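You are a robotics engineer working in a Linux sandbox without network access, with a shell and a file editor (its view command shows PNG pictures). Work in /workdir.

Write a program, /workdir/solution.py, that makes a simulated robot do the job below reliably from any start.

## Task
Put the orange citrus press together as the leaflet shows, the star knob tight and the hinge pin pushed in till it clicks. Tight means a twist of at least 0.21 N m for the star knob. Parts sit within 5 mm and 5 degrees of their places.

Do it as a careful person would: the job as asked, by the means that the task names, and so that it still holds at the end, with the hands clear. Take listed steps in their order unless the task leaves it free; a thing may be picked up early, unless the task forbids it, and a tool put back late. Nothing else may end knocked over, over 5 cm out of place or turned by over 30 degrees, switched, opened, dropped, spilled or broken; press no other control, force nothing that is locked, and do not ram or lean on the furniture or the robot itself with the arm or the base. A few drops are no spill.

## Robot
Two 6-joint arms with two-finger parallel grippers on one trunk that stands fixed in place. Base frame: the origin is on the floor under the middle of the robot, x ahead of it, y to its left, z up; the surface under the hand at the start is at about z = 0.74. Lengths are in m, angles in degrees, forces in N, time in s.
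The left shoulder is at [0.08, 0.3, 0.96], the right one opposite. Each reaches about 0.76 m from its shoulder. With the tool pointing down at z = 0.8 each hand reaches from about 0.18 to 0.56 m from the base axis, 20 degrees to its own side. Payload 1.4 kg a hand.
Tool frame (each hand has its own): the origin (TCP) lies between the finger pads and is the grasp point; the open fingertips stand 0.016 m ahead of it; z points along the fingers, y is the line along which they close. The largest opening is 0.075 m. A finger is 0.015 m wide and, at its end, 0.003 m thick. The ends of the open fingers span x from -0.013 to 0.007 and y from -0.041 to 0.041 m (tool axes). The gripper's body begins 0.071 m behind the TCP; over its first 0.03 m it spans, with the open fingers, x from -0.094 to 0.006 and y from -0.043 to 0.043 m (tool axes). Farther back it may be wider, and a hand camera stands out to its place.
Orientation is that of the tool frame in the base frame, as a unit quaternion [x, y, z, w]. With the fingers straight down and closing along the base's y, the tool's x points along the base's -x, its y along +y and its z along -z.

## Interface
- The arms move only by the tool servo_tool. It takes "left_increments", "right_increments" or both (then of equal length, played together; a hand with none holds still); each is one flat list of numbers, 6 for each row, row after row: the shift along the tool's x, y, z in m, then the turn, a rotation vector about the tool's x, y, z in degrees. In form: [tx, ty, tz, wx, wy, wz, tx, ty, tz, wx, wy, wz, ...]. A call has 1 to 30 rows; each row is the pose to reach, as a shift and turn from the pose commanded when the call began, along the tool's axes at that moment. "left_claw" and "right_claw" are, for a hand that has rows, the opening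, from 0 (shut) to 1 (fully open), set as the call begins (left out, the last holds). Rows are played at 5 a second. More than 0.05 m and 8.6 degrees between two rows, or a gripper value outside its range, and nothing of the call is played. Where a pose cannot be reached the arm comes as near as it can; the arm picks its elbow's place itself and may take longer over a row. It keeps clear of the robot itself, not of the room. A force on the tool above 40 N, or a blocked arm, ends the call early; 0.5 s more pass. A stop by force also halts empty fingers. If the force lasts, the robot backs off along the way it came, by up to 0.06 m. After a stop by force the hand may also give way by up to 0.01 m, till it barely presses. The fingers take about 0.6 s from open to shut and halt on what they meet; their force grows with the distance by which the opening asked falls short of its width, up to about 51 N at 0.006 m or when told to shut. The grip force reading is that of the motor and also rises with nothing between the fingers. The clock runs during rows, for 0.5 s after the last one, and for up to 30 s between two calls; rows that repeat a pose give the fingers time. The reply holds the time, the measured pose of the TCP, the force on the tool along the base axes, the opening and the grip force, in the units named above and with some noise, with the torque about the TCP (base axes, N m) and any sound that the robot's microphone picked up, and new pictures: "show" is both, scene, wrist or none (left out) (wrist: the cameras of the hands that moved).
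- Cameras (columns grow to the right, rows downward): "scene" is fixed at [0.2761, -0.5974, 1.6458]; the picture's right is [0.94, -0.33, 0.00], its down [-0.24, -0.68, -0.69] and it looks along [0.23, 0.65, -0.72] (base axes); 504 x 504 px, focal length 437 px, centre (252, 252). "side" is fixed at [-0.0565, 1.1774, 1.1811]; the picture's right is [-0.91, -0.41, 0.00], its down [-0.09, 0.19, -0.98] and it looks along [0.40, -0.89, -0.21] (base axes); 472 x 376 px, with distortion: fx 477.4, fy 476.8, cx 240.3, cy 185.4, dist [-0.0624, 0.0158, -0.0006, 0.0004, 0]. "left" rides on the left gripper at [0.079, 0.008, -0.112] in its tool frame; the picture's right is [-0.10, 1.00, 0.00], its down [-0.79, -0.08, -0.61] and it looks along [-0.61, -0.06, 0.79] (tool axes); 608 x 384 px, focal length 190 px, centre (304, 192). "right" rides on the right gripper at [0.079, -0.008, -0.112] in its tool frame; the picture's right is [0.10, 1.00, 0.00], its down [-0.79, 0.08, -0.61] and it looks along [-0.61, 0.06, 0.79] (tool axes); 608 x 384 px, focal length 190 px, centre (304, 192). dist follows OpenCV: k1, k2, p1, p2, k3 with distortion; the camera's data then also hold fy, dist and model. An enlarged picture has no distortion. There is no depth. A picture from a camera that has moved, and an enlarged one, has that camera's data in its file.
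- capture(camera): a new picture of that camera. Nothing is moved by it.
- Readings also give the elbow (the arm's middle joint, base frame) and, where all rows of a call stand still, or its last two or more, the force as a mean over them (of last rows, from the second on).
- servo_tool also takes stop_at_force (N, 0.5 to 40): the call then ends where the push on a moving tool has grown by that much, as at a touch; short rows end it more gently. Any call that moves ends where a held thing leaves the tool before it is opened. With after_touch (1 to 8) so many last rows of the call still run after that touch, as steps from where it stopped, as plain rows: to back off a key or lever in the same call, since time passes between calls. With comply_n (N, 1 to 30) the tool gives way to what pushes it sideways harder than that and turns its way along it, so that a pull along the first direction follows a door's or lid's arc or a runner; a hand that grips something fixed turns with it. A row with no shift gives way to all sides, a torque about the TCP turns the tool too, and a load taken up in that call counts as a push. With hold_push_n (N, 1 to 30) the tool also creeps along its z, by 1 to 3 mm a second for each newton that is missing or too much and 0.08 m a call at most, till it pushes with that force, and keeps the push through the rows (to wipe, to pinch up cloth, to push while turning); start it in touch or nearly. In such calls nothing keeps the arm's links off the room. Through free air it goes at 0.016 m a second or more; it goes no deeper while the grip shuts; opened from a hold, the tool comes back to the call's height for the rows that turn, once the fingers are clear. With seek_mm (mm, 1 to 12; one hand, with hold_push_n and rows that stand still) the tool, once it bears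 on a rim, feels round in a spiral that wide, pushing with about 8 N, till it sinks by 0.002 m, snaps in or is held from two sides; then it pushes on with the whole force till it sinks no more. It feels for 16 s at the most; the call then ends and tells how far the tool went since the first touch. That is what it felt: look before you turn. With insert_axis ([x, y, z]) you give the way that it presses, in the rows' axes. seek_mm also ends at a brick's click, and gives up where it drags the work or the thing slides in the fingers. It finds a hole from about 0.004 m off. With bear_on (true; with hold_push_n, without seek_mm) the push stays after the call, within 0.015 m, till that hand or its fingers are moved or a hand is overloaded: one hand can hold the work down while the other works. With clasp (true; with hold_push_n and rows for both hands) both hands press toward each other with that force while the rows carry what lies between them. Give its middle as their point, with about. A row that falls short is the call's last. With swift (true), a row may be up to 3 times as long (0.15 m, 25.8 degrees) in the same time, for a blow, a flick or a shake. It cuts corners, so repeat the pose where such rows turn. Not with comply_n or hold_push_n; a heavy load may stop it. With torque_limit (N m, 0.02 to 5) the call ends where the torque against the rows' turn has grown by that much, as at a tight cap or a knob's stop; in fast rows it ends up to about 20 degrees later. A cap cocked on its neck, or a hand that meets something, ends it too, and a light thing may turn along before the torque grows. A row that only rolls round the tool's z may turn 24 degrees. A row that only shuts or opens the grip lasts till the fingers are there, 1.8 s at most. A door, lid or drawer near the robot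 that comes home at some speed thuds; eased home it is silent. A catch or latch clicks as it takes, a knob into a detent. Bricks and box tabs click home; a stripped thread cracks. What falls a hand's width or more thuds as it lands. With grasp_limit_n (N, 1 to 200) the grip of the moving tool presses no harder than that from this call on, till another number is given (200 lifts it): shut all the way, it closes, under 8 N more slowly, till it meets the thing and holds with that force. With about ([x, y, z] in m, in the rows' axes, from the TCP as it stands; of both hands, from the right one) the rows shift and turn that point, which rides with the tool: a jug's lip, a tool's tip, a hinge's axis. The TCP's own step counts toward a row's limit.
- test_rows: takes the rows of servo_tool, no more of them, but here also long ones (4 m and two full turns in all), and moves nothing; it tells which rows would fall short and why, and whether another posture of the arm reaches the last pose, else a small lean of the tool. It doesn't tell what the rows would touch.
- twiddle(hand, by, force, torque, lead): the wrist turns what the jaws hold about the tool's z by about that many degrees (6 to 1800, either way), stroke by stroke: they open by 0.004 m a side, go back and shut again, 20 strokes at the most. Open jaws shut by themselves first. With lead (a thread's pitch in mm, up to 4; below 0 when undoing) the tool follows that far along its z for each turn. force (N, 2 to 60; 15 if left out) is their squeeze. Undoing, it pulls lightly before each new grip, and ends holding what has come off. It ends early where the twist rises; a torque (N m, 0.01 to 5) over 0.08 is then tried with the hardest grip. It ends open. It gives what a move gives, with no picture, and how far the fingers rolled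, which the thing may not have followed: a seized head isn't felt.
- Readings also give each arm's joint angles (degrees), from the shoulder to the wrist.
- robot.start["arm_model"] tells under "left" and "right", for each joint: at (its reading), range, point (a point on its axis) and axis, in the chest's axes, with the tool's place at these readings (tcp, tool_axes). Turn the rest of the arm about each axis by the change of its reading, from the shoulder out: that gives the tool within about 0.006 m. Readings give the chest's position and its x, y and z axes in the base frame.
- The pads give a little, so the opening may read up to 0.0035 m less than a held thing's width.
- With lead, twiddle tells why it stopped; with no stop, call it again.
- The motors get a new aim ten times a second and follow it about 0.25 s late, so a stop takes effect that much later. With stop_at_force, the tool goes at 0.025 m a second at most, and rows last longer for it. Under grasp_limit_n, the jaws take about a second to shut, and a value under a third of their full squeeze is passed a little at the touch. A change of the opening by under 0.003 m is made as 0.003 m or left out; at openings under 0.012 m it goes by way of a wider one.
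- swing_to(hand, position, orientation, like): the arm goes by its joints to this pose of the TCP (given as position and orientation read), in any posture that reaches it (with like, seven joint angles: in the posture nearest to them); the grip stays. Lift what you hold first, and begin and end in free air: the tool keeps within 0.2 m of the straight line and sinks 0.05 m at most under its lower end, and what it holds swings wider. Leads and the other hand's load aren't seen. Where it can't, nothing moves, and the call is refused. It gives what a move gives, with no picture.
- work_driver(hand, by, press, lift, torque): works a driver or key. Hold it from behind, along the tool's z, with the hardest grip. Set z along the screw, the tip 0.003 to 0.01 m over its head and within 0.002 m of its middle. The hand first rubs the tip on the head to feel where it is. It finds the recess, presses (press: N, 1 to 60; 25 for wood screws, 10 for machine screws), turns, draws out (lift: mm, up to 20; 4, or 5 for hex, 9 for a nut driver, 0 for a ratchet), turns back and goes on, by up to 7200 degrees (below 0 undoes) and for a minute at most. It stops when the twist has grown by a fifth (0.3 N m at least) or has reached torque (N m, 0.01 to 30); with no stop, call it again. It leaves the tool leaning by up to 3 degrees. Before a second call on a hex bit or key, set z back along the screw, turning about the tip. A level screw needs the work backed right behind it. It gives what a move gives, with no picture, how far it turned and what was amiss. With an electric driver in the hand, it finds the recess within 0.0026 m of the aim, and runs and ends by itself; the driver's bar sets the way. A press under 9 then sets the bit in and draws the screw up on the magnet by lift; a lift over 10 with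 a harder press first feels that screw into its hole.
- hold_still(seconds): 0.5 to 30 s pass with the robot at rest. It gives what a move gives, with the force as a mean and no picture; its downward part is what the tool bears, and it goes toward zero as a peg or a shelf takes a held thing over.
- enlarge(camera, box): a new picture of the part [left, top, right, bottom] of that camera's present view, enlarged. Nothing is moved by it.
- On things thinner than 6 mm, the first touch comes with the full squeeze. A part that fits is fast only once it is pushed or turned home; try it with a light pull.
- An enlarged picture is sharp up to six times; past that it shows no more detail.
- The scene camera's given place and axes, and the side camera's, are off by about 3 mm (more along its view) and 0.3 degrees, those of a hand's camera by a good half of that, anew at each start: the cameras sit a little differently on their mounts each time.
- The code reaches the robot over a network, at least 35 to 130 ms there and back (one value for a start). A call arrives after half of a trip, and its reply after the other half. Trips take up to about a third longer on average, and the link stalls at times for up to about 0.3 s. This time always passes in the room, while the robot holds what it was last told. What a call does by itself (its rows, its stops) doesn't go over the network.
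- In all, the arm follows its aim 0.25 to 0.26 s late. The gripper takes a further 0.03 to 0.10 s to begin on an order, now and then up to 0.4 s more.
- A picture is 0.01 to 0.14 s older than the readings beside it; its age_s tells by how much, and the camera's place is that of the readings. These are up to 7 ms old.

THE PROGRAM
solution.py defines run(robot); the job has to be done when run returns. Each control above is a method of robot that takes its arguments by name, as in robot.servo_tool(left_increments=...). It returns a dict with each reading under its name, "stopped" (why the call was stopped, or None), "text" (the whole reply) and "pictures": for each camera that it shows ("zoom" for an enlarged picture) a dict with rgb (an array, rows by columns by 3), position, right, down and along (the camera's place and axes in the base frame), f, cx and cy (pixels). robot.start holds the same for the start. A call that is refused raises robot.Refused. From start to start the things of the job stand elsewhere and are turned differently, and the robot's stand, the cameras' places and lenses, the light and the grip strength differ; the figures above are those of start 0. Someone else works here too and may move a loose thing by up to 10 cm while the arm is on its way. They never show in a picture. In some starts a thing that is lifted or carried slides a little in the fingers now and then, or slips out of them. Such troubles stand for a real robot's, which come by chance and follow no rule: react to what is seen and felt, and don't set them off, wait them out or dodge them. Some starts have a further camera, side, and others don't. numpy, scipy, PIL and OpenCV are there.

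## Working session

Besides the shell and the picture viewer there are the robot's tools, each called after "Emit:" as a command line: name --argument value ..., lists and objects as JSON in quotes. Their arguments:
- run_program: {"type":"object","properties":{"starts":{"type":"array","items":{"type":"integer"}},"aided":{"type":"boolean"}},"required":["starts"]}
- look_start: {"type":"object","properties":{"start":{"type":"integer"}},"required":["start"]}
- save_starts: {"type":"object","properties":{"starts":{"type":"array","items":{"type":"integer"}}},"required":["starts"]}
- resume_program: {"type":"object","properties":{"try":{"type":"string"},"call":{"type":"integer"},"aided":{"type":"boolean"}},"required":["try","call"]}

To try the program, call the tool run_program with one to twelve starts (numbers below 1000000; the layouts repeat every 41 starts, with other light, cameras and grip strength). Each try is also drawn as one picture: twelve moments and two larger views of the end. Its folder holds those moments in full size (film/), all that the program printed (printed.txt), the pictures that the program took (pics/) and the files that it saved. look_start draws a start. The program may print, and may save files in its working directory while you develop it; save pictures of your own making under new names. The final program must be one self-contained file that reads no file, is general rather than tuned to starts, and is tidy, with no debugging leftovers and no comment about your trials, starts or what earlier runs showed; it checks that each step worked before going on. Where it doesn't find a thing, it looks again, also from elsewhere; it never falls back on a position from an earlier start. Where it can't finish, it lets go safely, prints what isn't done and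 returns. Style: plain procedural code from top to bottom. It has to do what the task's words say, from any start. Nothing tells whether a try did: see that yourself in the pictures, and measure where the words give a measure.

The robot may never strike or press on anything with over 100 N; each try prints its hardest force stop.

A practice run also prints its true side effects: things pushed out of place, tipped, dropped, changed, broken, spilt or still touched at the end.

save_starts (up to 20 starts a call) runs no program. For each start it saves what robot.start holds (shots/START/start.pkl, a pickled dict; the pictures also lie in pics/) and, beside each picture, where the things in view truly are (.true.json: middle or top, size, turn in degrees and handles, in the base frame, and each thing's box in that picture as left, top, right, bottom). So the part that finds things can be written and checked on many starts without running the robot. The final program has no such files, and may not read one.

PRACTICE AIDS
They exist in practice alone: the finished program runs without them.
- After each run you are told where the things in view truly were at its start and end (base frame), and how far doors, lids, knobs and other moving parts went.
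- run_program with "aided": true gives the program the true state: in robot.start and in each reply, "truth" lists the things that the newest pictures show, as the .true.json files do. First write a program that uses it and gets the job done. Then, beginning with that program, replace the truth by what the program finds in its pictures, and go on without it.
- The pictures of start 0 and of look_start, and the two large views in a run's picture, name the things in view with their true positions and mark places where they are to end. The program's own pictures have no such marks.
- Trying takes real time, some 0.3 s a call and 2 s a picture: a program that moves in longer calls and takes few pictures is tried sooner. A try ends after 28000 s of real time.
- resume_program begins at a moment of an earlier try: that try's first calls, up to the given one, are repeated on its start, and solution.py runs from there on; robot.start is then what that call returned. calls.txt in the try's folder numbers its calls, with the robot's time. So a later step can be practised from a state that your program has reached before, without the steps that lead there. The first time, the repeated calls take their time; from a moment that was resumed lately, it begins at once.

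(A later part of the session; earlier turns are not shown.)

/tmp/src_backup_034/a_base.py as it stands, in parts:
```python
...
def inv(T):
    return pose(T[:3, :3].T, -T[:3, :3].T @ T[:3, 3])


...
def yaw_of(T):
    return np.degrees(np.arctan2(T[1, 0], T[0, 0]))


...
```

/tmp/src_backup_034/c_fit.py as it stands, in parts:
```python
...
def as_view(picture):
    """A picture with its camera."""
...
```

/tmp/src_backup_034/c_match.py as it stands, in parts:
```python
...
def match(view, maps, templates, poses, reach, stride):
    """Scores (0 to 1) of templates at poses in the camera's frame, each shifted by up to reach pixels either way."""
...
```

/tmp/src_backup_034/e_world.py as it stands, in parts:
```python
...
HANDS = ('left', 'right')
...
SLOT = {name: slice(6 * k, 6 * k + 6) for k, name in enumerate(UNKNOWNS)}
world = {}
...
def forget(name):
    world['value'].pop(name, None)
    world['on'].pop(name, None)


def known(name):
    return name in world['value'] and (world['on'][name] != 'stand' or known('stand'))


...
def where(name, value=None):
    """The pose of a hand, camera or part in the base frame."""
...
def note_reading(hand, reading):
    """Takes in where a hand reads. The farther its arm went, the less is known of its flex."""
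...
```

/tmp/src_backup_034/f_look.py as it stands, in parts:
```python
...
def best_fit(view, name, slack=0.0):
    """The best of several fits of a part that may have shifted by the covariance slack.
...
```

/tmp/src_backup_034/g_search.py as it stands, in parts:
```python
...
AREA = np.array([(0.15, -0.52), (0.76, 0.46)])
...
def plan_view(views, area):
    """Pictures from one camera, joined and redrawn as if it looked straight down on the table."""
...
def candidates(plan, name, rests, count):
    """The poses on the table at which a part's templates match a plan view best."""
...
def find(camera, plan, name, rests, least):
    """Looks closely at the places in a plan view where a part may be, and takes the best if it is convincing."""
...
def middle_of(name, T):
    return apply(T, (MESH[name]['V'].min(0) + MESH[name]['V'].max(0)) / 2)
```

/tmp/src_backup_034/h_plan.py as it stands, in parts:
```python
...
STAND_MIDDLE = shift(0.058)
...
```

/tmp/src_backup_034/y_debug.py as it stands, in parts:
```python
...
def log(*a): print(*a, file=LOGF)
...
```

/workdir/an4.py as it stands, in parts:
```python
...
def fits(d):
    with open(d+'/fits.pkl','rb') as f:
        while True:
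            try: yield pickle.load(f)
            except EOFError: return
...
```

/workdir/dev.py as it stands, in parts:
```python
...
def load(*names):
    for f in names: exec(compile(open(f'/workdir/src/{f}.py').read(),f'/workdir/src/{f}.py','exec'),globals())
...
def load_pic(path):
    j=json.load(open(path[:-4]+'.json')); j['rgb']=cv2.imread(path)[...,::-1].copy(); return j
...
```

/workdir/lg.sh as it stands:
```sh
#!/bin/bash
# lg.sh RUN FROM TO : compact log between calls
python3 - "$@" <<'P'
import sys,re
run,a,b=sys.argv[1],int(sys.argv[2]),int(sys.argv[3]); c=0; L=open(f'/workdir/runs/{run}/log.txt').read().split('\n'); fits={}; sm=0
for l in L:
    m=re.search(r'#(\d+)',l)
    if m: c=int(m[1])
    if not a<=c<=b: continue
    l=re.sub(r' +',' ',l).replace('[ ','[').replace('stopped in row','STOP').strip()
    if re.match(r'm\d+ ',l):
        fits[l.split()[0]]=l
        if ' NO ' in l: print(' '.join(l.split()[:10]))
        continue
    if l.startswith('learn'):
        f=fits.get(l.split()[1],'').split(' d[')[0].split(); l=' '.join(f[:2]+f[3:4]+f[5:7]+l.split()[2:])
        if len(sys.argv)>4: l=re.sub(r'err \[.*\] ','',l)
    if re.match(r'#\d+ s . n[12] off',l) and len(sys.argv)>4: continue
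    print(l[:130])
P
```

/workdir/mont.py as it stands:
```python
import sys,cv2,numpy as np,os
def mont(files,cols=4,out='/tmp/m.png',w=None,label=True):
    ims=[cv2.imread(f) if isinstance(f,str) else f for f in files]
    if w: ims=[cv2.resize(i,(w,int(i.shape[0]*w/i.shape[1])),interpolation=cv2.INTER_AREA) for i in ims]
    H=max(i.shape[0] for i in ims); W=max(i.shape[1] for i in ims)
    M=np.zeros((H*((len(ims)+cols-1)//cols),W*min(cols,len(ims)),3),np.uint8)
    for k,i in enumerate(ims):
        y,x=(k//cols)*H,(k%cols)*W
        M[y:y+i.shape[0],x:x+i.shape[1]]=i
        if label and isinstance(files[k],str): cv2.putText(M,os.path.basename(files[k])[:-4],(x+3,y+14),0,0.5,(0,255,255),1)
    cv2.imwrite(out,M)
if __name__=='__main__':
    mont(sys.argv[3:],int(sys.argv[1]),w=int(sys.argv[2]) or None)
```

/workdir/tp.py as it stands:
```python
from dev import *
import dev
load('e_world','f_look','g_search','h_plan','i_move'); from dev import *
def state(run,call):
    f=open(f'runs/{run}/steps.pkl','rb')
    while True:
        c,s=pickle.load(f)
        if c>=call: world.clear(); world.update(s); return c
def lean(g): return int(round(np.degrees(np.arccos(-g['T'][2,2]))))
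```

View /tmp/m.png

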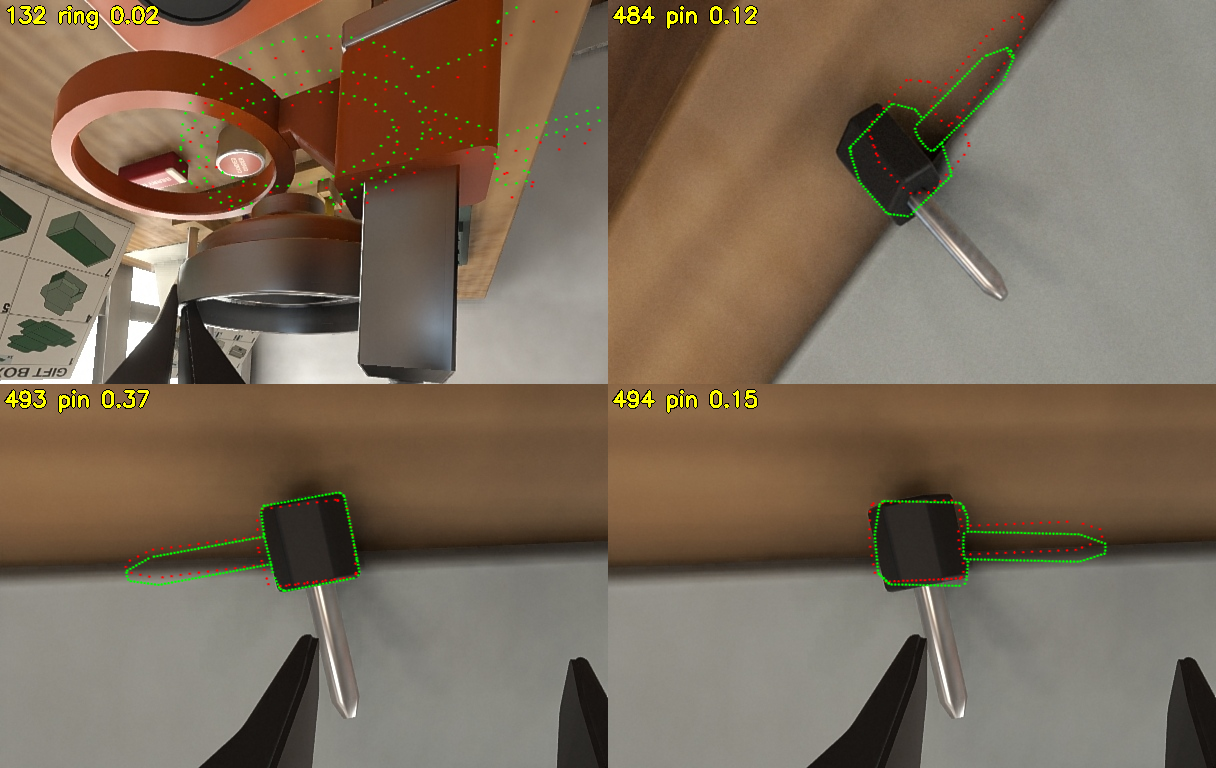

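```bash
cd /workdir; ./lg.sh 036_start439 100 108 | cut -c1-150 | head -30; grep -n "^  m1[12][0-9] #10" runs/036_start439/log.txt | cut -c1-150; cat > t439.py <<'EOF'
from tp import *
import glob
f=open('runs/036_start439/steps.pkl','rb')
for _ in range(12):
    c,s=pickle.load(f); world.clear(); world.update(s)
    print(c,'R',np.degrees(world['value']['right joints']).round(1),np.degrees(np.sqrt(np.diag(world['P'])[SLOT['right joints']])).round(1),'L',np.degrees(world['value']['left joints']).round(1), (where('stand')@STAND_MIDDLE)[:2,3].round(3) if known('stand') else None, middle_of('pin',where('pin')).round(3))
A=[]
for d in sorted(glob.glob('runs/03[456]_*')):
    f=open(d+'/steps.pkl','rb')
    while True:
        try: c,s=pickle.load(f)
        except EOFError: break
    A.append(np.degrees([s['value']['left joints'],s['value']['right joints']]))
A=np.array(A); print(A.std(0).round(2), A.mean(0).round(2), np.abs(A).max(0).round(1),sep='\n')
EOF
python3 t439.py
```

```text
m119 #100 stand sc0.62 ev53
m120 #100 ring sc0.65 ev51 off 0.8 0.1 0.9
next_step() #100
take(right funnel lean45 w5) #100
#101 s l n26 off [-0.7 -1.1 4.7] 0.4 F[0 1 2] tq0.09 w19.9
#102 s r n27 w=25 off [-0.1 -2.1 -1.4] 0.4 F[-4 0 0] tq0.05 w25.3
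m123 #103 funnel~ sc0.49 ev34
#104 s r n6 off [0.4 -1.8 1.2] 0.8 F[-4 -1 1] tq-0.04 w25.3
m125 #105 funnel~ sc0.48 ev48
#106 s r n6 16 off [-1.2 0.5 0.4] 0.5 F[-3 -1 1] tq0.01 w25.3
#107 s r n2 off [-0.9 -0.7 -0. ] 0.3 F[-4 -1 2] tq-0.04 w25.3
#108 s r n1 off [0.2 0.4 -0.1] 0.2 F[-4 -1 1] tq-0.03 w25.3
252:  m119 #100 l stand ok sc0.62 ev53 su2 co0.85 len468 d[ 0.8 -1.4 -0.4][-0.1 -0.  -0.1] 0.0s
254:  m120 #100 l ring ok sc0.65 ev51 su1 co0.87 len385 d[-0.1  0.1  0.9][-0.2  0.8 -0.1] 0.1s
255:  m121 #100 l ring~ ok sc0.59 ev45 su0 co0.88 len416 d[-0.1  0.1  1. ][-0.2  0.9 -0.2] 0.2s
261:  m122 #103 r funnel ok sc0.46 ev12 su33 co0.99 len545 d[  0.4  48.7 -10.3][0.1 3.4 5.9] 0.2s
262:  m123 #103 r funnel~ ok sc0.49 ev34 su13 co0.99 len521 d[  0.5  48.7 -10.5][0.  3.5 6.3] 0.1s
265:  m124 #105 r funnel ok sc0.46 ev37 su9 co0.99 len595 d[2.5 0.5 1.9][ 0.1  0.3 -0.6] 0.1s
266:  m125 #105 r funnel~ ok sc0.48 ev48 su1 co0.99 len591 d[2.5 0.6 1.9][ 0.3  0.4 -1.7] 0.1sTraceback (most recent call last):
  File "/workdir/t439.py", line 6, in <module>
    print(c,'R',np.degrees(world['value']['right joints']).round(1),np.degrees(np.sqrt(np.diag(world['P'])[SLOT['right joints']])).round(1),'L',np.degrees(world['value']['left joints']).round(1), (where('stand')@STAND_MIDDLE)[:2,3].round(3) if known('stand') else None, middle_of('pin',where('pin')).round(3))
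                                                                                                                                                                                                                                                                                              ~~~~~^^^^^^^
  File "/workdir/src/e_world.py", line 68, in where
    return where(world['on'][name], value) @ value[name]
                 ~~~~~~~~~~~^^^^^^
KeyError: 'pin'
```

```bash
cd /workdir; cat > an8.py <<'EOF'
import re,glob,numpy as np
rows=[]
for d in sorted(glob.glob('runs/03[1-6]_*')):
    L=open(d+'/log.txt').read().split('\n'); fits={}; ctx=''; first={'l':True,'r':True}
    for l in L:
        if l and not l.startswith(' ') and '(' in l: ctx=l.split('(')[0]
        m=re.match(r'  m(\d+) #(\d+) (\w) (\w+)(~?) (ok|NO) sc(\S+) ev(\S+) su(\S+) co(\S+) len(\S+) d\[(.*?)\]\[(.*?)\]',l)
        if m: fits[m[1]]=m
        k=re.match(r'    learn m(\d+)',l)
        if k:
            m=fits[k[1]]
            if m[3] in 'lr':
                dd=np.linalg.norm(np.array(m[12].split(),float))
                rows.append((d[5:],ctx,m[3],m[4]+m[5],float(m[9]),dd,first[m[3]],m[2],float(m[7]),float(m[8])))
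                first[m[3]]=False
for h in 'lr':
    F=[r for r in rows if r[6] and r[2]==h]
    print(h,'first looks: su',np.percentile([r[4] for r in F],[50,90,97,100]),'d',np.percentile([r[5] for r in F],[50,90,97,100]).round(0))
T=[r for r in rows if r[1]=='take' and not r[6]]
print('take',len(T),np.percentile([r[4] for r in T],[50,90,97,99,100]),np.percentile([r[5] for r in T],[50,90,97,99,100]).round(0))
for r in rows:
    if (r[5]>28) or (r[4]>14 and r[5]>14): print(r[0],r[1],r[2],r[3],'su',r[4],'d %.0f'%r[5],r[6],'#'+r[7],r[8],r[9])
EOF
python3 an8.py; sed -i "s/, middle_of('pin',where('pin')).round(3))/)/" t439.py; python3 t439.py
```

```text
l first looks: su [3. 5. 6. 9.] d [ 9. 19. 23. 28.]
r first looks: su [ 2.    4.    4.93 16.  ] d [ 8. 17. 20. 50.]
take 3573 [ 1.  3.  5.  6. 23.] [ 2.  6. 10. 13. 30.]
032_start76 line_up r ring su 15.0 d 14 False #146 0.54 44.0
033_start176 find r stand su 16.0 d 41 True #57 0.65 59.0
033_start176 take r funnel~ su 15.0 d 30 False #233 0.5 29.0
033_start176 line_up r ring su 31.0 d 20 False #249 0.53 25.0
033_start199 line_up r stand su 15.0 d 19 False #145 0.57 31.0
033_start76 line_up r ring su 17.0 d 15 False #144 0.52 25.0
034_start291 find l ring su 24.0 d 28 False #188 0.61 45.0
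034_start291 take l ring~ su 18.0 d 22 False #192 0.74 66.0
034_start296 take r lever~ su 16.0 d 26 False #313 0.62 36.0
034_start300 take l lever~ su 23.0 d 21 False #437 0.53 10.0
035_start311 take r ring~ su 5.0 d 29 False #124 0.66 72.0
036_start432 take l stand su 6.0 d 28 True #22 0.59 60.0
036_start436 line_up r ring su 26.0 d 19 False #157 0.49 9.0
036_start439 take r funnel~ su 13.0 d 50 True #103 0.49 34.0
2 R [0. 0. 0. 0. 0. 0.] [1.3 1.3 1.3 1.3 1.3 1.3] L [0. 0. 0. 0. 0. 0.] None
25 R [0. 0. 0. 0. 0. 0.] [1.3 1.3 1.3 1.3 1.3 1.3] L [0. 0. 0. 0. 0. 0.] [0.413 0.207]
64 R [0. 0. 0. 0. 0. 0.] [1.3 1.3 1.3 1.3 1.3 1.3] L [-0.1  0.1 -0.1  0.3  0.3 -1.1] [0.37  0.203]
100 R [0. 0. 0. 0. 0. 0.] [1.3 1.3 1.3 1.3 1.3 1.3] L [-0.  -0.1  0.1  0.4  0.2 -0.9] [0.369 0.204]
119 R [-3.4 -2.9  1.7  1.4  2.  -0.6] [0.7 0.7 0.9 1.1 1.1 1.2] L [ 0.  -0.1  0.1  0.4  0.2 -0.9] None
124 R [-3.4 -2.9  1.7  1.4  2.  -0.6] [0.7 0.7 0.9 1.1 1.1 1.2] L [ 0.  -0.1  0.1  0.4  0.2 -0.9] [0.369 0.204]
132 R [-3.4 -2.9  1.7  1.4  2.  -0.6] [0.7 0.7 0.9 1.1 1.1 1.2] L [ 0.  -0.1  0.1  0.4  0.2 -0.9] None
137 R [-3.4 -2.9  1.7  1.4  2.  -0.6] [0.7 0.7 0.9 1.1 1.1 1.2] L [ 0.  -0.1  0.1  0.4  0.2 -0.9] [0.369 0.203]
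145 R [-3.5 -2.8  2.   1.   1.2 -0.6] [0.6 0.6 0.8 1.  0.9 1.2] L [ 0.  -0.1  0.1  0.4  0.2 -0.9] [0.369 0.204]
163 R [-4.1 -2.8  1.8  0.7  0.5 -1.2] [0.5 0.5 0.8 1.  0.7 0.9] L [ 0.  -0.1  0.1  0.4  0.2 -0.9] None
168 R [-4.1 -2.8  1.8  0.7  0.5 -1.2] [0.5 0.5 0.8 1.  0.7 0.9] L [ 0.  -0.1  0.1  0.4  0.2 -0.9] [0.369 0.203]
176 R [-4.  -2.8  1.8  0.8  0.5 -1.2] [0.5 0.5 0.8 1.  0.7 0.9] L [ 0.  -0.1  0.1  0.4  0.2 -0.9] None
[[0.64 0.35 0.45 1.43 1.36 2.02]
 [1.11 0.92 0.94 1.47 1.5  1.92]]
[[ 0.08 -0.03  0.33 -0.27 -0.12 -0.15]
 [-0.2   0.08  0.39 -0.24  0.24 -0.09]]
[[1.8 1.  1.2 3.1 3.4 5.5]
 [4.6 2.7 2.9 2.7 4.  4.4]]
```

```bash
cd /workdir; cat tfip.py; cat dev.py; cat rep.py | head -30; ls runs/036_start439/pics | sed -n '150,175p' | tr '\n' ' '; ./lg.sh 036_start439 529 562 | grep -v "^m\|^#.* s [lr] " | tr '\n' ' '
```

```text
import sys
from rep import *
import dev
load('i_move','j_steps'); from dev import *
run=sys.argv[1]; E=entries(run)
for n in map(int,sys.argv[2:]):
    v,name,slack=restore(run,E[n]); forget(name)
    dev.photograph=lambda *a:v
    ok=dev.find_in_press('x',name)
    print(n,name,ok, np.array(off_place(name))*(1000,1000,1) if ok else '', in_fit(name))
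    if ok:
        f=best_fit(v,name); print(f['score'],f['evidence'])
        t=time.time(); w=choose_carry(name); print(w['hand'],w['grasp']['width'],np.degrees(np.arccos(-w['grasp']['T'][2,2])),w['cost'],w['spot'] is None,time.time()-t)
import sys,os,json,pickle,glob,time
sys.path.insert(0,'/workdir')
from mont import mont
def load(*names):
    for f in names: exec(compile(open(f'/workdir/src/{f}.py').read(),f'/workdir/src/{f}.py','exec'),globals())
load('a_base','b_mesh','c_fit','c_match','d_parts')
np.set_printoptions(precision=3,suppress=True,linewidth=200)
TN=dict(ring='ring arm',head='fork head',lever='press lever',pin='hinge pin',knob='star knob',cone='reamer cone',funnel='juice funnel',stand='citrus press stand')
def true_pose(n,t):
    m=MESH[n]; lo=m['V'].min(0); lo[2]=0 if n in('stand','cone') else lo[2]; c=(m['V'].max(0)+lo)/2
    return pose(rot('z',t['yaw']+(90 if n=='pin' else 0)),t['centre'])@shift(*-c)
def dots(img,view,m,T,others=(),M=None,count=300,col=None):
    s=outline(view,m,T,others,count)
    if s is None: return img
    uv=project(view,apply(T,s['points']))
    if M is not None: uv=uv@M[:,:2].T+M[:,2]
    for (u,v),r,b in zip(uv,s['red'],s['bright']):
        cv2.circle(img,(int(round(u*16)),int(round(v*16))),10,col or ((0,255,0) if r else (255,255,0) if b else (255,0,255)),-1,cv2.LINE_AA,4)
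    return img
def show(view,m,T,others=(),out=330):
    uv=project(view,apply(T,m['V'])); c=(uv.max(0)+uv.min(0))/2; h=(uv.max(0)-uv.min(0)).max()/2*1.1
    M=np.array([[out/2/h,0,out/2-c[0]*out/2/h],[0,out/2/h,out/2-c[1]*out/2/h]])
    return dots(cv2.warpAffine(view['rgb'][...,::-1],M,(out,out),flags=cv2.INTER_CUBIC),view,m,T,others,M)
def load_pic(path):
    j=json.load(open(path[:-4]+'.json')); j['rgb']=cv2.imread(path)[...,::-1].copy(); return j
def cov(p,a): return np.diag(np.concatenate([np.broadcast_to(p,3),np.radians(np.broadcast_to(a,3))])**2)
def rpose(r,h): return pose(Rotation.from_quat(r[h+'_orientation']).as_matrix(),r[h+'_position'])
"""rep.py RUN m...  : replays fits of a run with the present code; overlays in /tmp/m.png (red = expected, green = fit)"""
from dev import *
load('e_world','f_look','g_search','h_plan'); from dev import *
def entries(run):
    out={}
    with open(f'/workdir/runs/{run}/fits.pkl','rb') as f:
        while True:
            try: e=pickle.load(f)
            except EOFError: break
            out[e[0]]=e[1:]
    return out
def restore(run,e):
    v,name,slack,st=e; world.clear(); world.update(pickle.loads(pickle.dumps(st)))
    rgb=cv2.imread(f'/workdir/runs/{run}/v{v["id"]:03d}.jpg')[...,::-1].copy()
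    return dict(v,rgb=rgb,layers=layers_of(rgb)),name,slack
def overlay(v,name,f,label):
    img=v['rgb'][...,::-1].copy(); o=in_front(v,name)
    dots(img,v,MESH[name],relation(v['frame'],name)[0],o,count=60,col=(0,0,255))
    dots(img,v,MESH[name],f['T'],o,count=150,col=(0,255,0))
    cv2.putText(img,label,(4,22),0,.7,(0,0,0),4); cv2.putText(img,label,(4,22),0,.7,(0,255,255),2); return img
if __name__=='__main__':
    ims=[]
    for a in sys.argv[1:]:
        if 'start' in a: run=a; E=entries(run); continue
        for n in (range(int(a.split('-')[0]),int(a.split('-')[1])+1) if '-' in a else [int(a)]):
            v,name,slack=restore(run,E[n]); f=best_fit(v,name,slack)
            print(run,n,name,'sc%.2f ev%.0f su%.0f co%.2f len%.0f'%(f['score'],f['evidence'],f['surprise'],f['colour'],1000*f['length']),(1000*f['offset'][:3]).round(1),np.degrees(f['offset'][3:]).round(1))
            ims.append(overlay(v,name,f,'%d %s %.2f'%(n,name,f['score'])))
    c=2 if len(ims)<=4 else 3 if len(ims)<=9 else 4
    mont(ims,c,w={2:608,3:480,4:400}[c])
187_zoom.png 189_zoom.json 189_zoom.png 192_zoom.json 192_zoom.png 196_zoom.json 196_zoom.png 197_zoom.json 197_zoom.png 198_zoom.json 198_zoom.png 202_zoom.json 202_zoom.png 204_zoom.json 204_zoom.png 207_zoom.json 207_zoom.png 211_zoom.json 211_zoom.png 212_zoom.json 212_zoom.png 213_zoom.json 213_zoom.png 217_zoom.json 217_zoom.png 223_zoom.json look_below(left) #530 find(left . pin . 0.45) #531 next_step() #532 survey(pin) #532 find(scene . pin . 0.6) #537 find(scene . pin . 0.6) #543 find(left . pin . 0.3) #551 next_step() #553 take(right pin lean10 w22) #553 TROUBLE the hinge pin is not where it was recover() #556 look_below(right) #558 find(right . pin . 0.45) #560 next_step() #562 take(left pin lean0 w22) #562 
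```

```bash
cd /workdir; cat > tpin.py <<'EOF'
from tp import *
import dev
run='036_start439'
def view(n,cam):
    v=as_view(load_pic(f'runs/{run}/pics/{n:03d}_zoom.png')); v['frame']=cam+' camera'
    if cam in HANDS: note_reading(cam, v['camera']@inv(world['lens'][cam]['mount']))
    return v
for rests in ([(0,0),(0,14),(0,-90)],[(0,0),(0,14),(0,-90),(0,-28)]):
  for call,ns,cam in ((532,[531],'left'),(532,[535,536],'scene'),(553,[550],'left'),(562,[560],'right')):
    state(run,call); forget('pin'); world['empty'].clear()
    try: vs=[view(n,cam) for n in ns]
    except Exception as e: print(e); continue
    area=AREA if cam=='scene' or call==553 else np.array([(0.2,-0.14),(0.44,0.1)])
    plan=plan_view(vs,area)
    C=candidates(plan,'pin',rests,12)
    print(cam,ns,len(rests),[(int(1000*np.linalg.norm(middle_of('pin',T)[:2]-(0.315,-0.024))),int(yaw_of(T)),int(np.degrees(np.arcsin(T[2,0])))) for T in C])
EOF
python3 tpin.py; ls runs/036_start439/pics/5[2-6]*png | xargs -n1 basename | tr '\n' ' '
```

```text
left [531] 3 [(51, 12, -14), (32, 86, -14), (15, -38, 90), (30, 98, 0), (49, 98, 90), (12, -137, 90), (49, -100, 90), (66, -125, 0), (54, -1, 0), (67, -100, -14), (12, 12, 0), (33, 74, 0)]
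scene [535, 536] 3 [(429, -125, -13), (449, -75, 0), (304, 0, 0), (380, 86, 0), (403, -75, 0), (433, -137, 0), (449, -63, -13), (403, -63, -13), (275, -1, 0), (326, 0, 0), (391, 0, -14), (316, 0, 0)]
left [550] 3 [(11, 12, 0), (16, 98, 0), (7, 160, 89), (11, 0, -14), (177, 160, 0), (14, 86, -14), (209, -51, 0), (209, 0, 0), (158, -174, 0), (248, -1, -14), (279, 0, -14), (198, 37, 0)]
right [560] 3 [(93, -26, 0), (97, -125, 0), (94, 86, -14), (126, -113, 0), (108, 98, 0), (111, 160, 0), (111, -113, -14), (61, -14, 0), (93, -26, 0), (97, -113, -14), (69, 86, -14), (68, 98, 0)]
left [531] 4 [(51, 12, -14), (32, 86, -14), (15, -38, 90), (30, 98, 0), (49, 98, 90), (12, -137, 90), (49, -100, 90), (66, -125, 0), (54, -1, 0), (63, -125, 27), (67, -100, -14), (32, 98, 28)]
scene [535, 536] 4 [(429, -125, -13), (449, -75, 0), (304, 0, 0), (380, 86, 0), (403, -75, 0), (433, -137, 0), (449, -63, -13), (403, -63, -13), (275, -1, 0), (326, 0, 0), (391, 0, -14), (316, 0, 0)]
left [550] 4 [(11, 12, 0), (16, 98, 0), (7, 160, 89), (8, 12, 28), (11, 0, -14), (177, 160, 0), (14, 86, -14), (209, -51, 0), (209, 0, 0), (158, -174, 0), (15, 111, 28), (248, -1, -14)]
right [560] 4 [(58, -14, 28), (93, -26, 0), (97, -125, 0), (109, 160, 27), (94, 86, -14), (126, -113, 0), (108, 98, 0), (111, 160, 0), (111, -113, -14), (61, -14, 0), (93, -26, 0), (97, -113, -14)]
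526_zoom.png 531_zoom.png 534_zoom.png 535_zoom.png 536_zoom.png 537_zoom.png 538_zoom.png 542_zoom.png 543_zoom.png 544_zoom.png 545_zoom.png 548_zoom.png 550_zoom.png 556_zoom.png 558_zoom.png 560_zoom.png 564_zoom.png 567_zoom.png 
```

```bash
cd /workdir; python3 - <<'EOF'
import cv2,glob,numpy as np,re
R='runs/036_start439/'
for v in sorted(glob.glob(R+'v5[2-6]*.jpg')):
    a=cv2.imread(v).astype(float); out=[]
    for p in glob.glob(R+'pics/5[2-6]*zoom.png'):
        b=cv2.imread(p)
        if b.shape==a.shape and np.abs(a-b).mean()<2.2: out.append(p[-12:-9])
    print(v[-7:-4],out,end='; ')
EOF
ls runs/036_start439/pics/*.png | wc -l; ls runs/036_start439/v*.jpg | wc -l; python3 mont.py 3 420 runs/036_start439/v{528,531,535,536,551,560}.jpg
```

```text
520 []; 522 []; 526 []; 528 []; 531 []; 532 []; 535 []; 536 []; 537 []; 538 []; 539 []; 540 []; 541 []; 542 []; 543 []; 544 []; 545 []; 546 []; 547 []; 548 []; 550 []; 551 []; 552 []; 556 []; 559 []; 560 []; 561 []; 562 []; 567 []; 249
245
```

View /tmp/m.png

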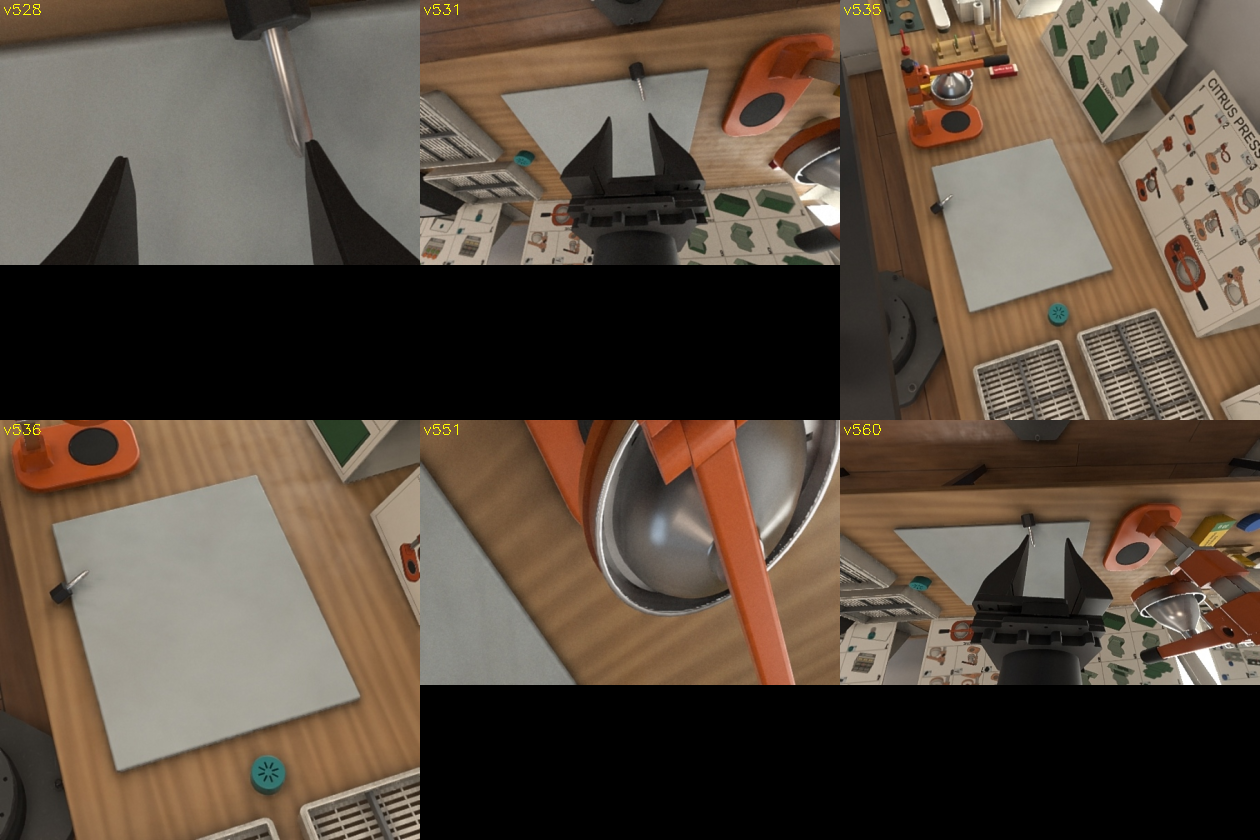

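```bash
cd /workdir; cat >> tp.py <<'EOF'
def saved_view(run,n,cam):
    vs=sorted(glob.glob(f'runs/{run}/v*.jpg'),key=lambda p:int(p.split('/v')[-1][:-4])); ps=sorted(glob.glob(f'runs/{run}/pics/*zoom.png'),key=lambda p:int(p.split('/')[-1].split('_')[0]))
    v=as_view(load_pic(ps[vs.index(f'runs/{run}/v{n:03d}.jpg')])); v['frame']=cam+' camera'
    if cam in HANDS: note_reading(cam, v['camera']@inv(world['lens'][cam]['mount']))
    return v
EOF
cat > tpin.py <<'EOF'
from tp import *
import dev
run='036_start439'
for rests in ([(0,0)],[(0,14),(0,-90),(0,-28)],[(0,0),(0,14),(0,-90),(0,-28)]):
  for call,ns,cam in ((532,[531],'left'),(532,[535,536],'scene'),(553,[550],'left'),(562,[560],'right')):
    state(run,call); forget('pin'); world['empty'].clear()
    vs=[saved_view(run,n,cam) for n in ns]
    area=AREA if cam=='scene' or call==553 else np.array([(0.2,-0.14),(0.44,0.1)])
    plan=plan_view(vs,area)
    C=candidates(plan,'pin',rests,7)
    print(cam,ns,len(rests),[(int(1000*np.linalg.norm(middle_of('pin',T)[:2]-(0.315,-0.024))),int(yaw_of(T)),int(np.degrees(np.arcsin(T[2,0])))) for T in C])
    dev.photograph=lambda *a: vs[-1]
    ok=find(cam,plan,'pin',rests,0.3)
    if ok:
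        f=best_fit(vs[-1],'pin'); T=where('pin'); print('   ->',middle_of('pin',T),int(yaw_of(T)),int(np.degrees(np.arcsin(T[2,0]))),'%.2f %.2f'%(f['score'],f['colour']))
EOF
python3 tpin.py; grep -n "find(scene . pin" -A8 runs/036_start439/log.txt | sed -n 10,40p | cut -c1-130
```

```text
left [531] 1 [(4, 12, 0), (26, -75, 0), (18, 74, 0), (81, -162, 0), (107, 160, 0), (94, -150, 0), (119, 98, 0)]
   -> [ 0.315 -0.026  0.754] 10 -2 0.61 0.98
scene [535, 536] 1 [(3, 24, 0), (242, 111, 0), (261, 86, 0), (547, 86, 0), (438, 111, 0), (515, 61, 0), (344, -150, 0)]
   -> [ 0.311 -0.019  0.754] 30 3 0.54 1.00
left [550] 1 [(3, -1, 0), (437, -75, 0), (440, -51, 0), (24, 74, 0), (504, -88, 0), (458, -14, 0), (490, -88, 0)]
   -> [ 0.319 -0.029  0.754] -3 0 0.64 1.00
right [560] 1 [(56, -88, 0), (43, -1, 0), (21, 74, 0), (77, 148, 0), (94, 148, 0), (81, -174, 0), (114, -63, 0)]
   -> [ 0.334 -0.064  0.762] -2 12 0.69 1.00
left [531] 3 [(5, 12, -14), (4, 12, 28), (15, 160, 89), (27, -88, 28), (19, -162, 90), (16, 74, -13), (24, -75, -14)]
   -> [ 0.313 -0.026  0.764] 12 31 0.61 0.98
scene [535, 536] 3 [(6, 12, 28), (3, 37, -14), (17, 74, -13), (275, 74, -13), (245, 111, 28), (333, -125, 27), (316, 37, -14)]
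   -> [ 0.313 -0.025  0.766] 12 33 0.56 1.00
left [550] 3 [(6, -14, -14), (3, 12, 28), (14, -14, 90), (425, -100, 28), (467, -100, 28), (396, 123, 28), (433, -51, -14)]
   -> [ 0.319 -0.029  0.757] -9 -11 0.65 0.99
right [560] 3 [(40, -1, 28), (43, -1, -14), (54, -75, -14), (56, -100, 28), (37, 37, 90), (21, 74, -13), (96, -75, 28)]
   -> [ 0.332 -0.062  0.768] 0 23 0.66 0.93
left [531] 4 [(4, 12, 0), (4, 12, 28), (15, 160, 89), (26, -75, 0), (27, -88, 28), (18, 74, 0), (19, -162, 90)]
   -> [ 0.313 -0.026  0.764] 12 31 0.61 0.98
scene [535, 536] 4 [(6, 12, 28), (3, 24, 0), (3, 37, -14), (17, 74, -13), (242, 111, 0), (261, 86, 0), (275, 74, -13)]
   -> [ 0.313 -0.025  0.766] 12 33 0.56 1.00
left [550] 4 [(3, -1, 0), (6, -14, -14), (3, 12, 28), (14, -14, 90), (437, -75, 0), (425, -100, 28), (440, -51, 0)]
   -> [ 0.319 -0.029  0.754] -3 0 0.64 1.00
right [560] 4 [(56, -88, 0), (40, -1, 28), (43, -1, 0), (54, -75, -14), (56, -100, 28), (37, 37, 90), (21, 74, 0)]
   -> [ 0.334 -0.064  0.762] -2 12 0.69 1.00
--
1182:find(scene . pin . 0.6) #537
1183-  m466 #538 s pin ok sc0.37 ev8 su1 co1.00 len156 d[ 1.3 -1.8  2.2][-2.2 -4.9  0.9] 0.1s
1184-  m467 #539 s pin NO sc0.15 ev-1 su1 co0.56 len151 d[-2.5  1.4 -1.8][ 4.4  2.9 -4.1] 0.1s
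1185-  m468 #539 s pin NO sc0.20 ev-1 su4 co0.76 len156 d[-4.8  1.5 -2.7][-11.1   6.2  -3.9] 0.1s
1186-  m469 #540 s pin NO sc0.17 ev0 su1 co0.93 len123 d[-1.  -0.3 -0.1][ 4.7  2.2 -2.5] 0.1s
1187-  m470 #541 s pin NO sc0.13 ev-2 su1 co0.93 len150 d[ 0.9  0.8 -3.4][ 3.1 -0.9  4.7] 0.1s
1188-  m471 #542 s pin NO sc0.32 ev-1 su3 co0.54 len58 d[-0.2 -1.3  0.4][ 1.5 -3.9 11.5] 0.1s
1189-  m472 #543 s pin NO sc0.35 ev-1 su9 co0.68 len171 d[-0.4 -4.2  1.7][18.  10.9 11.1] 0.1s
1190:find(scene . pin . 0.6) #543
1191-  m473 #544 s pin ok sc0.38 ev7 su0 co0.94 len137 d[ 1.6  1.9 -2.2][1.7 2.5 2. ] 0.1s
1192-  m474 #544 s pin NO sc0.14 ev-1 su1 co0.86 len123 d[-1.4 -0.4 -2.6][3.1 3.  3.5] 0.1s
1193-  m475 #545 s pin NO sc0.26 ev-1 su6 co0.72 len141 d[-6.7  1.5 -6.5][-10.6   9.   -3. ] 0.1s
1194-  m476 #545 s pin NO sc0.23 ev1 su2 co0.75 len132 d[-2.8  2.7  0.8][ 6.5 -1.1  7.3] 0.1s
1195-  m477 #546 s pin NO sc0.21 ev2 su0 co0.92 len111 d[ 0.5  0.7 -1.1][-1.1 -1.6 -1.6] 0.1s
1196-  m478 #547 s pin NO sc0.16 ev-0 su1 co0.90 len113 d[ 0.1  1.2 -1. ][ 3.  -1.8 -5.3] 0.1s
1197-  m479 #548 s pin NO sc0.08 ev-3 su1 co0.63 len120 d[ 1.2  1.3 -1.4][-3.8 -4.1  1.6] 0.1s
1198-  #549 s l n26  off [-2.5  1.3  0.6] 0.5 F[-3  2 -4] tq0.05 w42.4 
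--
1261:find(scene . pin . 0.6) #577
1262-  m512 #578 s pin ok sc0.37 ev8 su1 co1.00 len155 d[ 1.2 -1.7  2.2][ 0.9 -5.1  0.7] 0.1s
1263-  m513 #579 s pin NO sc0.23 ev-2 su5 co0.72 len153 d[-4.   1.3 -5.3][-14.    9.2  -2. ] 0.1s
1264-  m514 #579 s pin NO sc0.13 ev-1 su1 co0.52 len151 d[-2.5  1.5 -1. ][ 0.9  1.8 -3.9] 0.1s
1265-  m515 #580 s pin NO sc0.17 ev0 su1 co0.90 len125 d[-0.3 -0.1  0.3][ 3.8  3.2 -3.2] 0.1s
1266-  m516 #581 s pin NO sc0.13 ev-1 su1 co0.97 len152 d[ 0.4  1.1 -1.1][ 0.2 -3.7 -4. ] 0.1s
1267-  m517 #579 s pin NO sc0.22 ev2 su1 co0.72 len164 d[-2.8  0.4 -0.4][-0.1  4.1  3.2] 0.1s
1268-  m518 #582 s pin NO sc0.35 ev-1 su9 co0.70 len172 d[-0.1 -4.2  1.8][18.  10.8 11.2] 0.1s
1269:find(scene . pin . 0.6) #582
1270-  m519 #583 s pin ok sc0.38 ev7 su0 co0.94 len136 d[ 1.1  1.6 -1.4][1.1 2.6 2.3] 0.1s
1271-  m520 #583 s pin NO sc0.14 ev-1 su1 co0.86 len127 d[-1.4 -0.3 -2.4][3.4 2.8 3.5] 0.1s
1272-  m521 #584 s pin NO sc0.17 ev-2 su2 co0.79 len141 d[-0.6  2.2  0.7][-7.1  4.7  7.5] 0.1s
```

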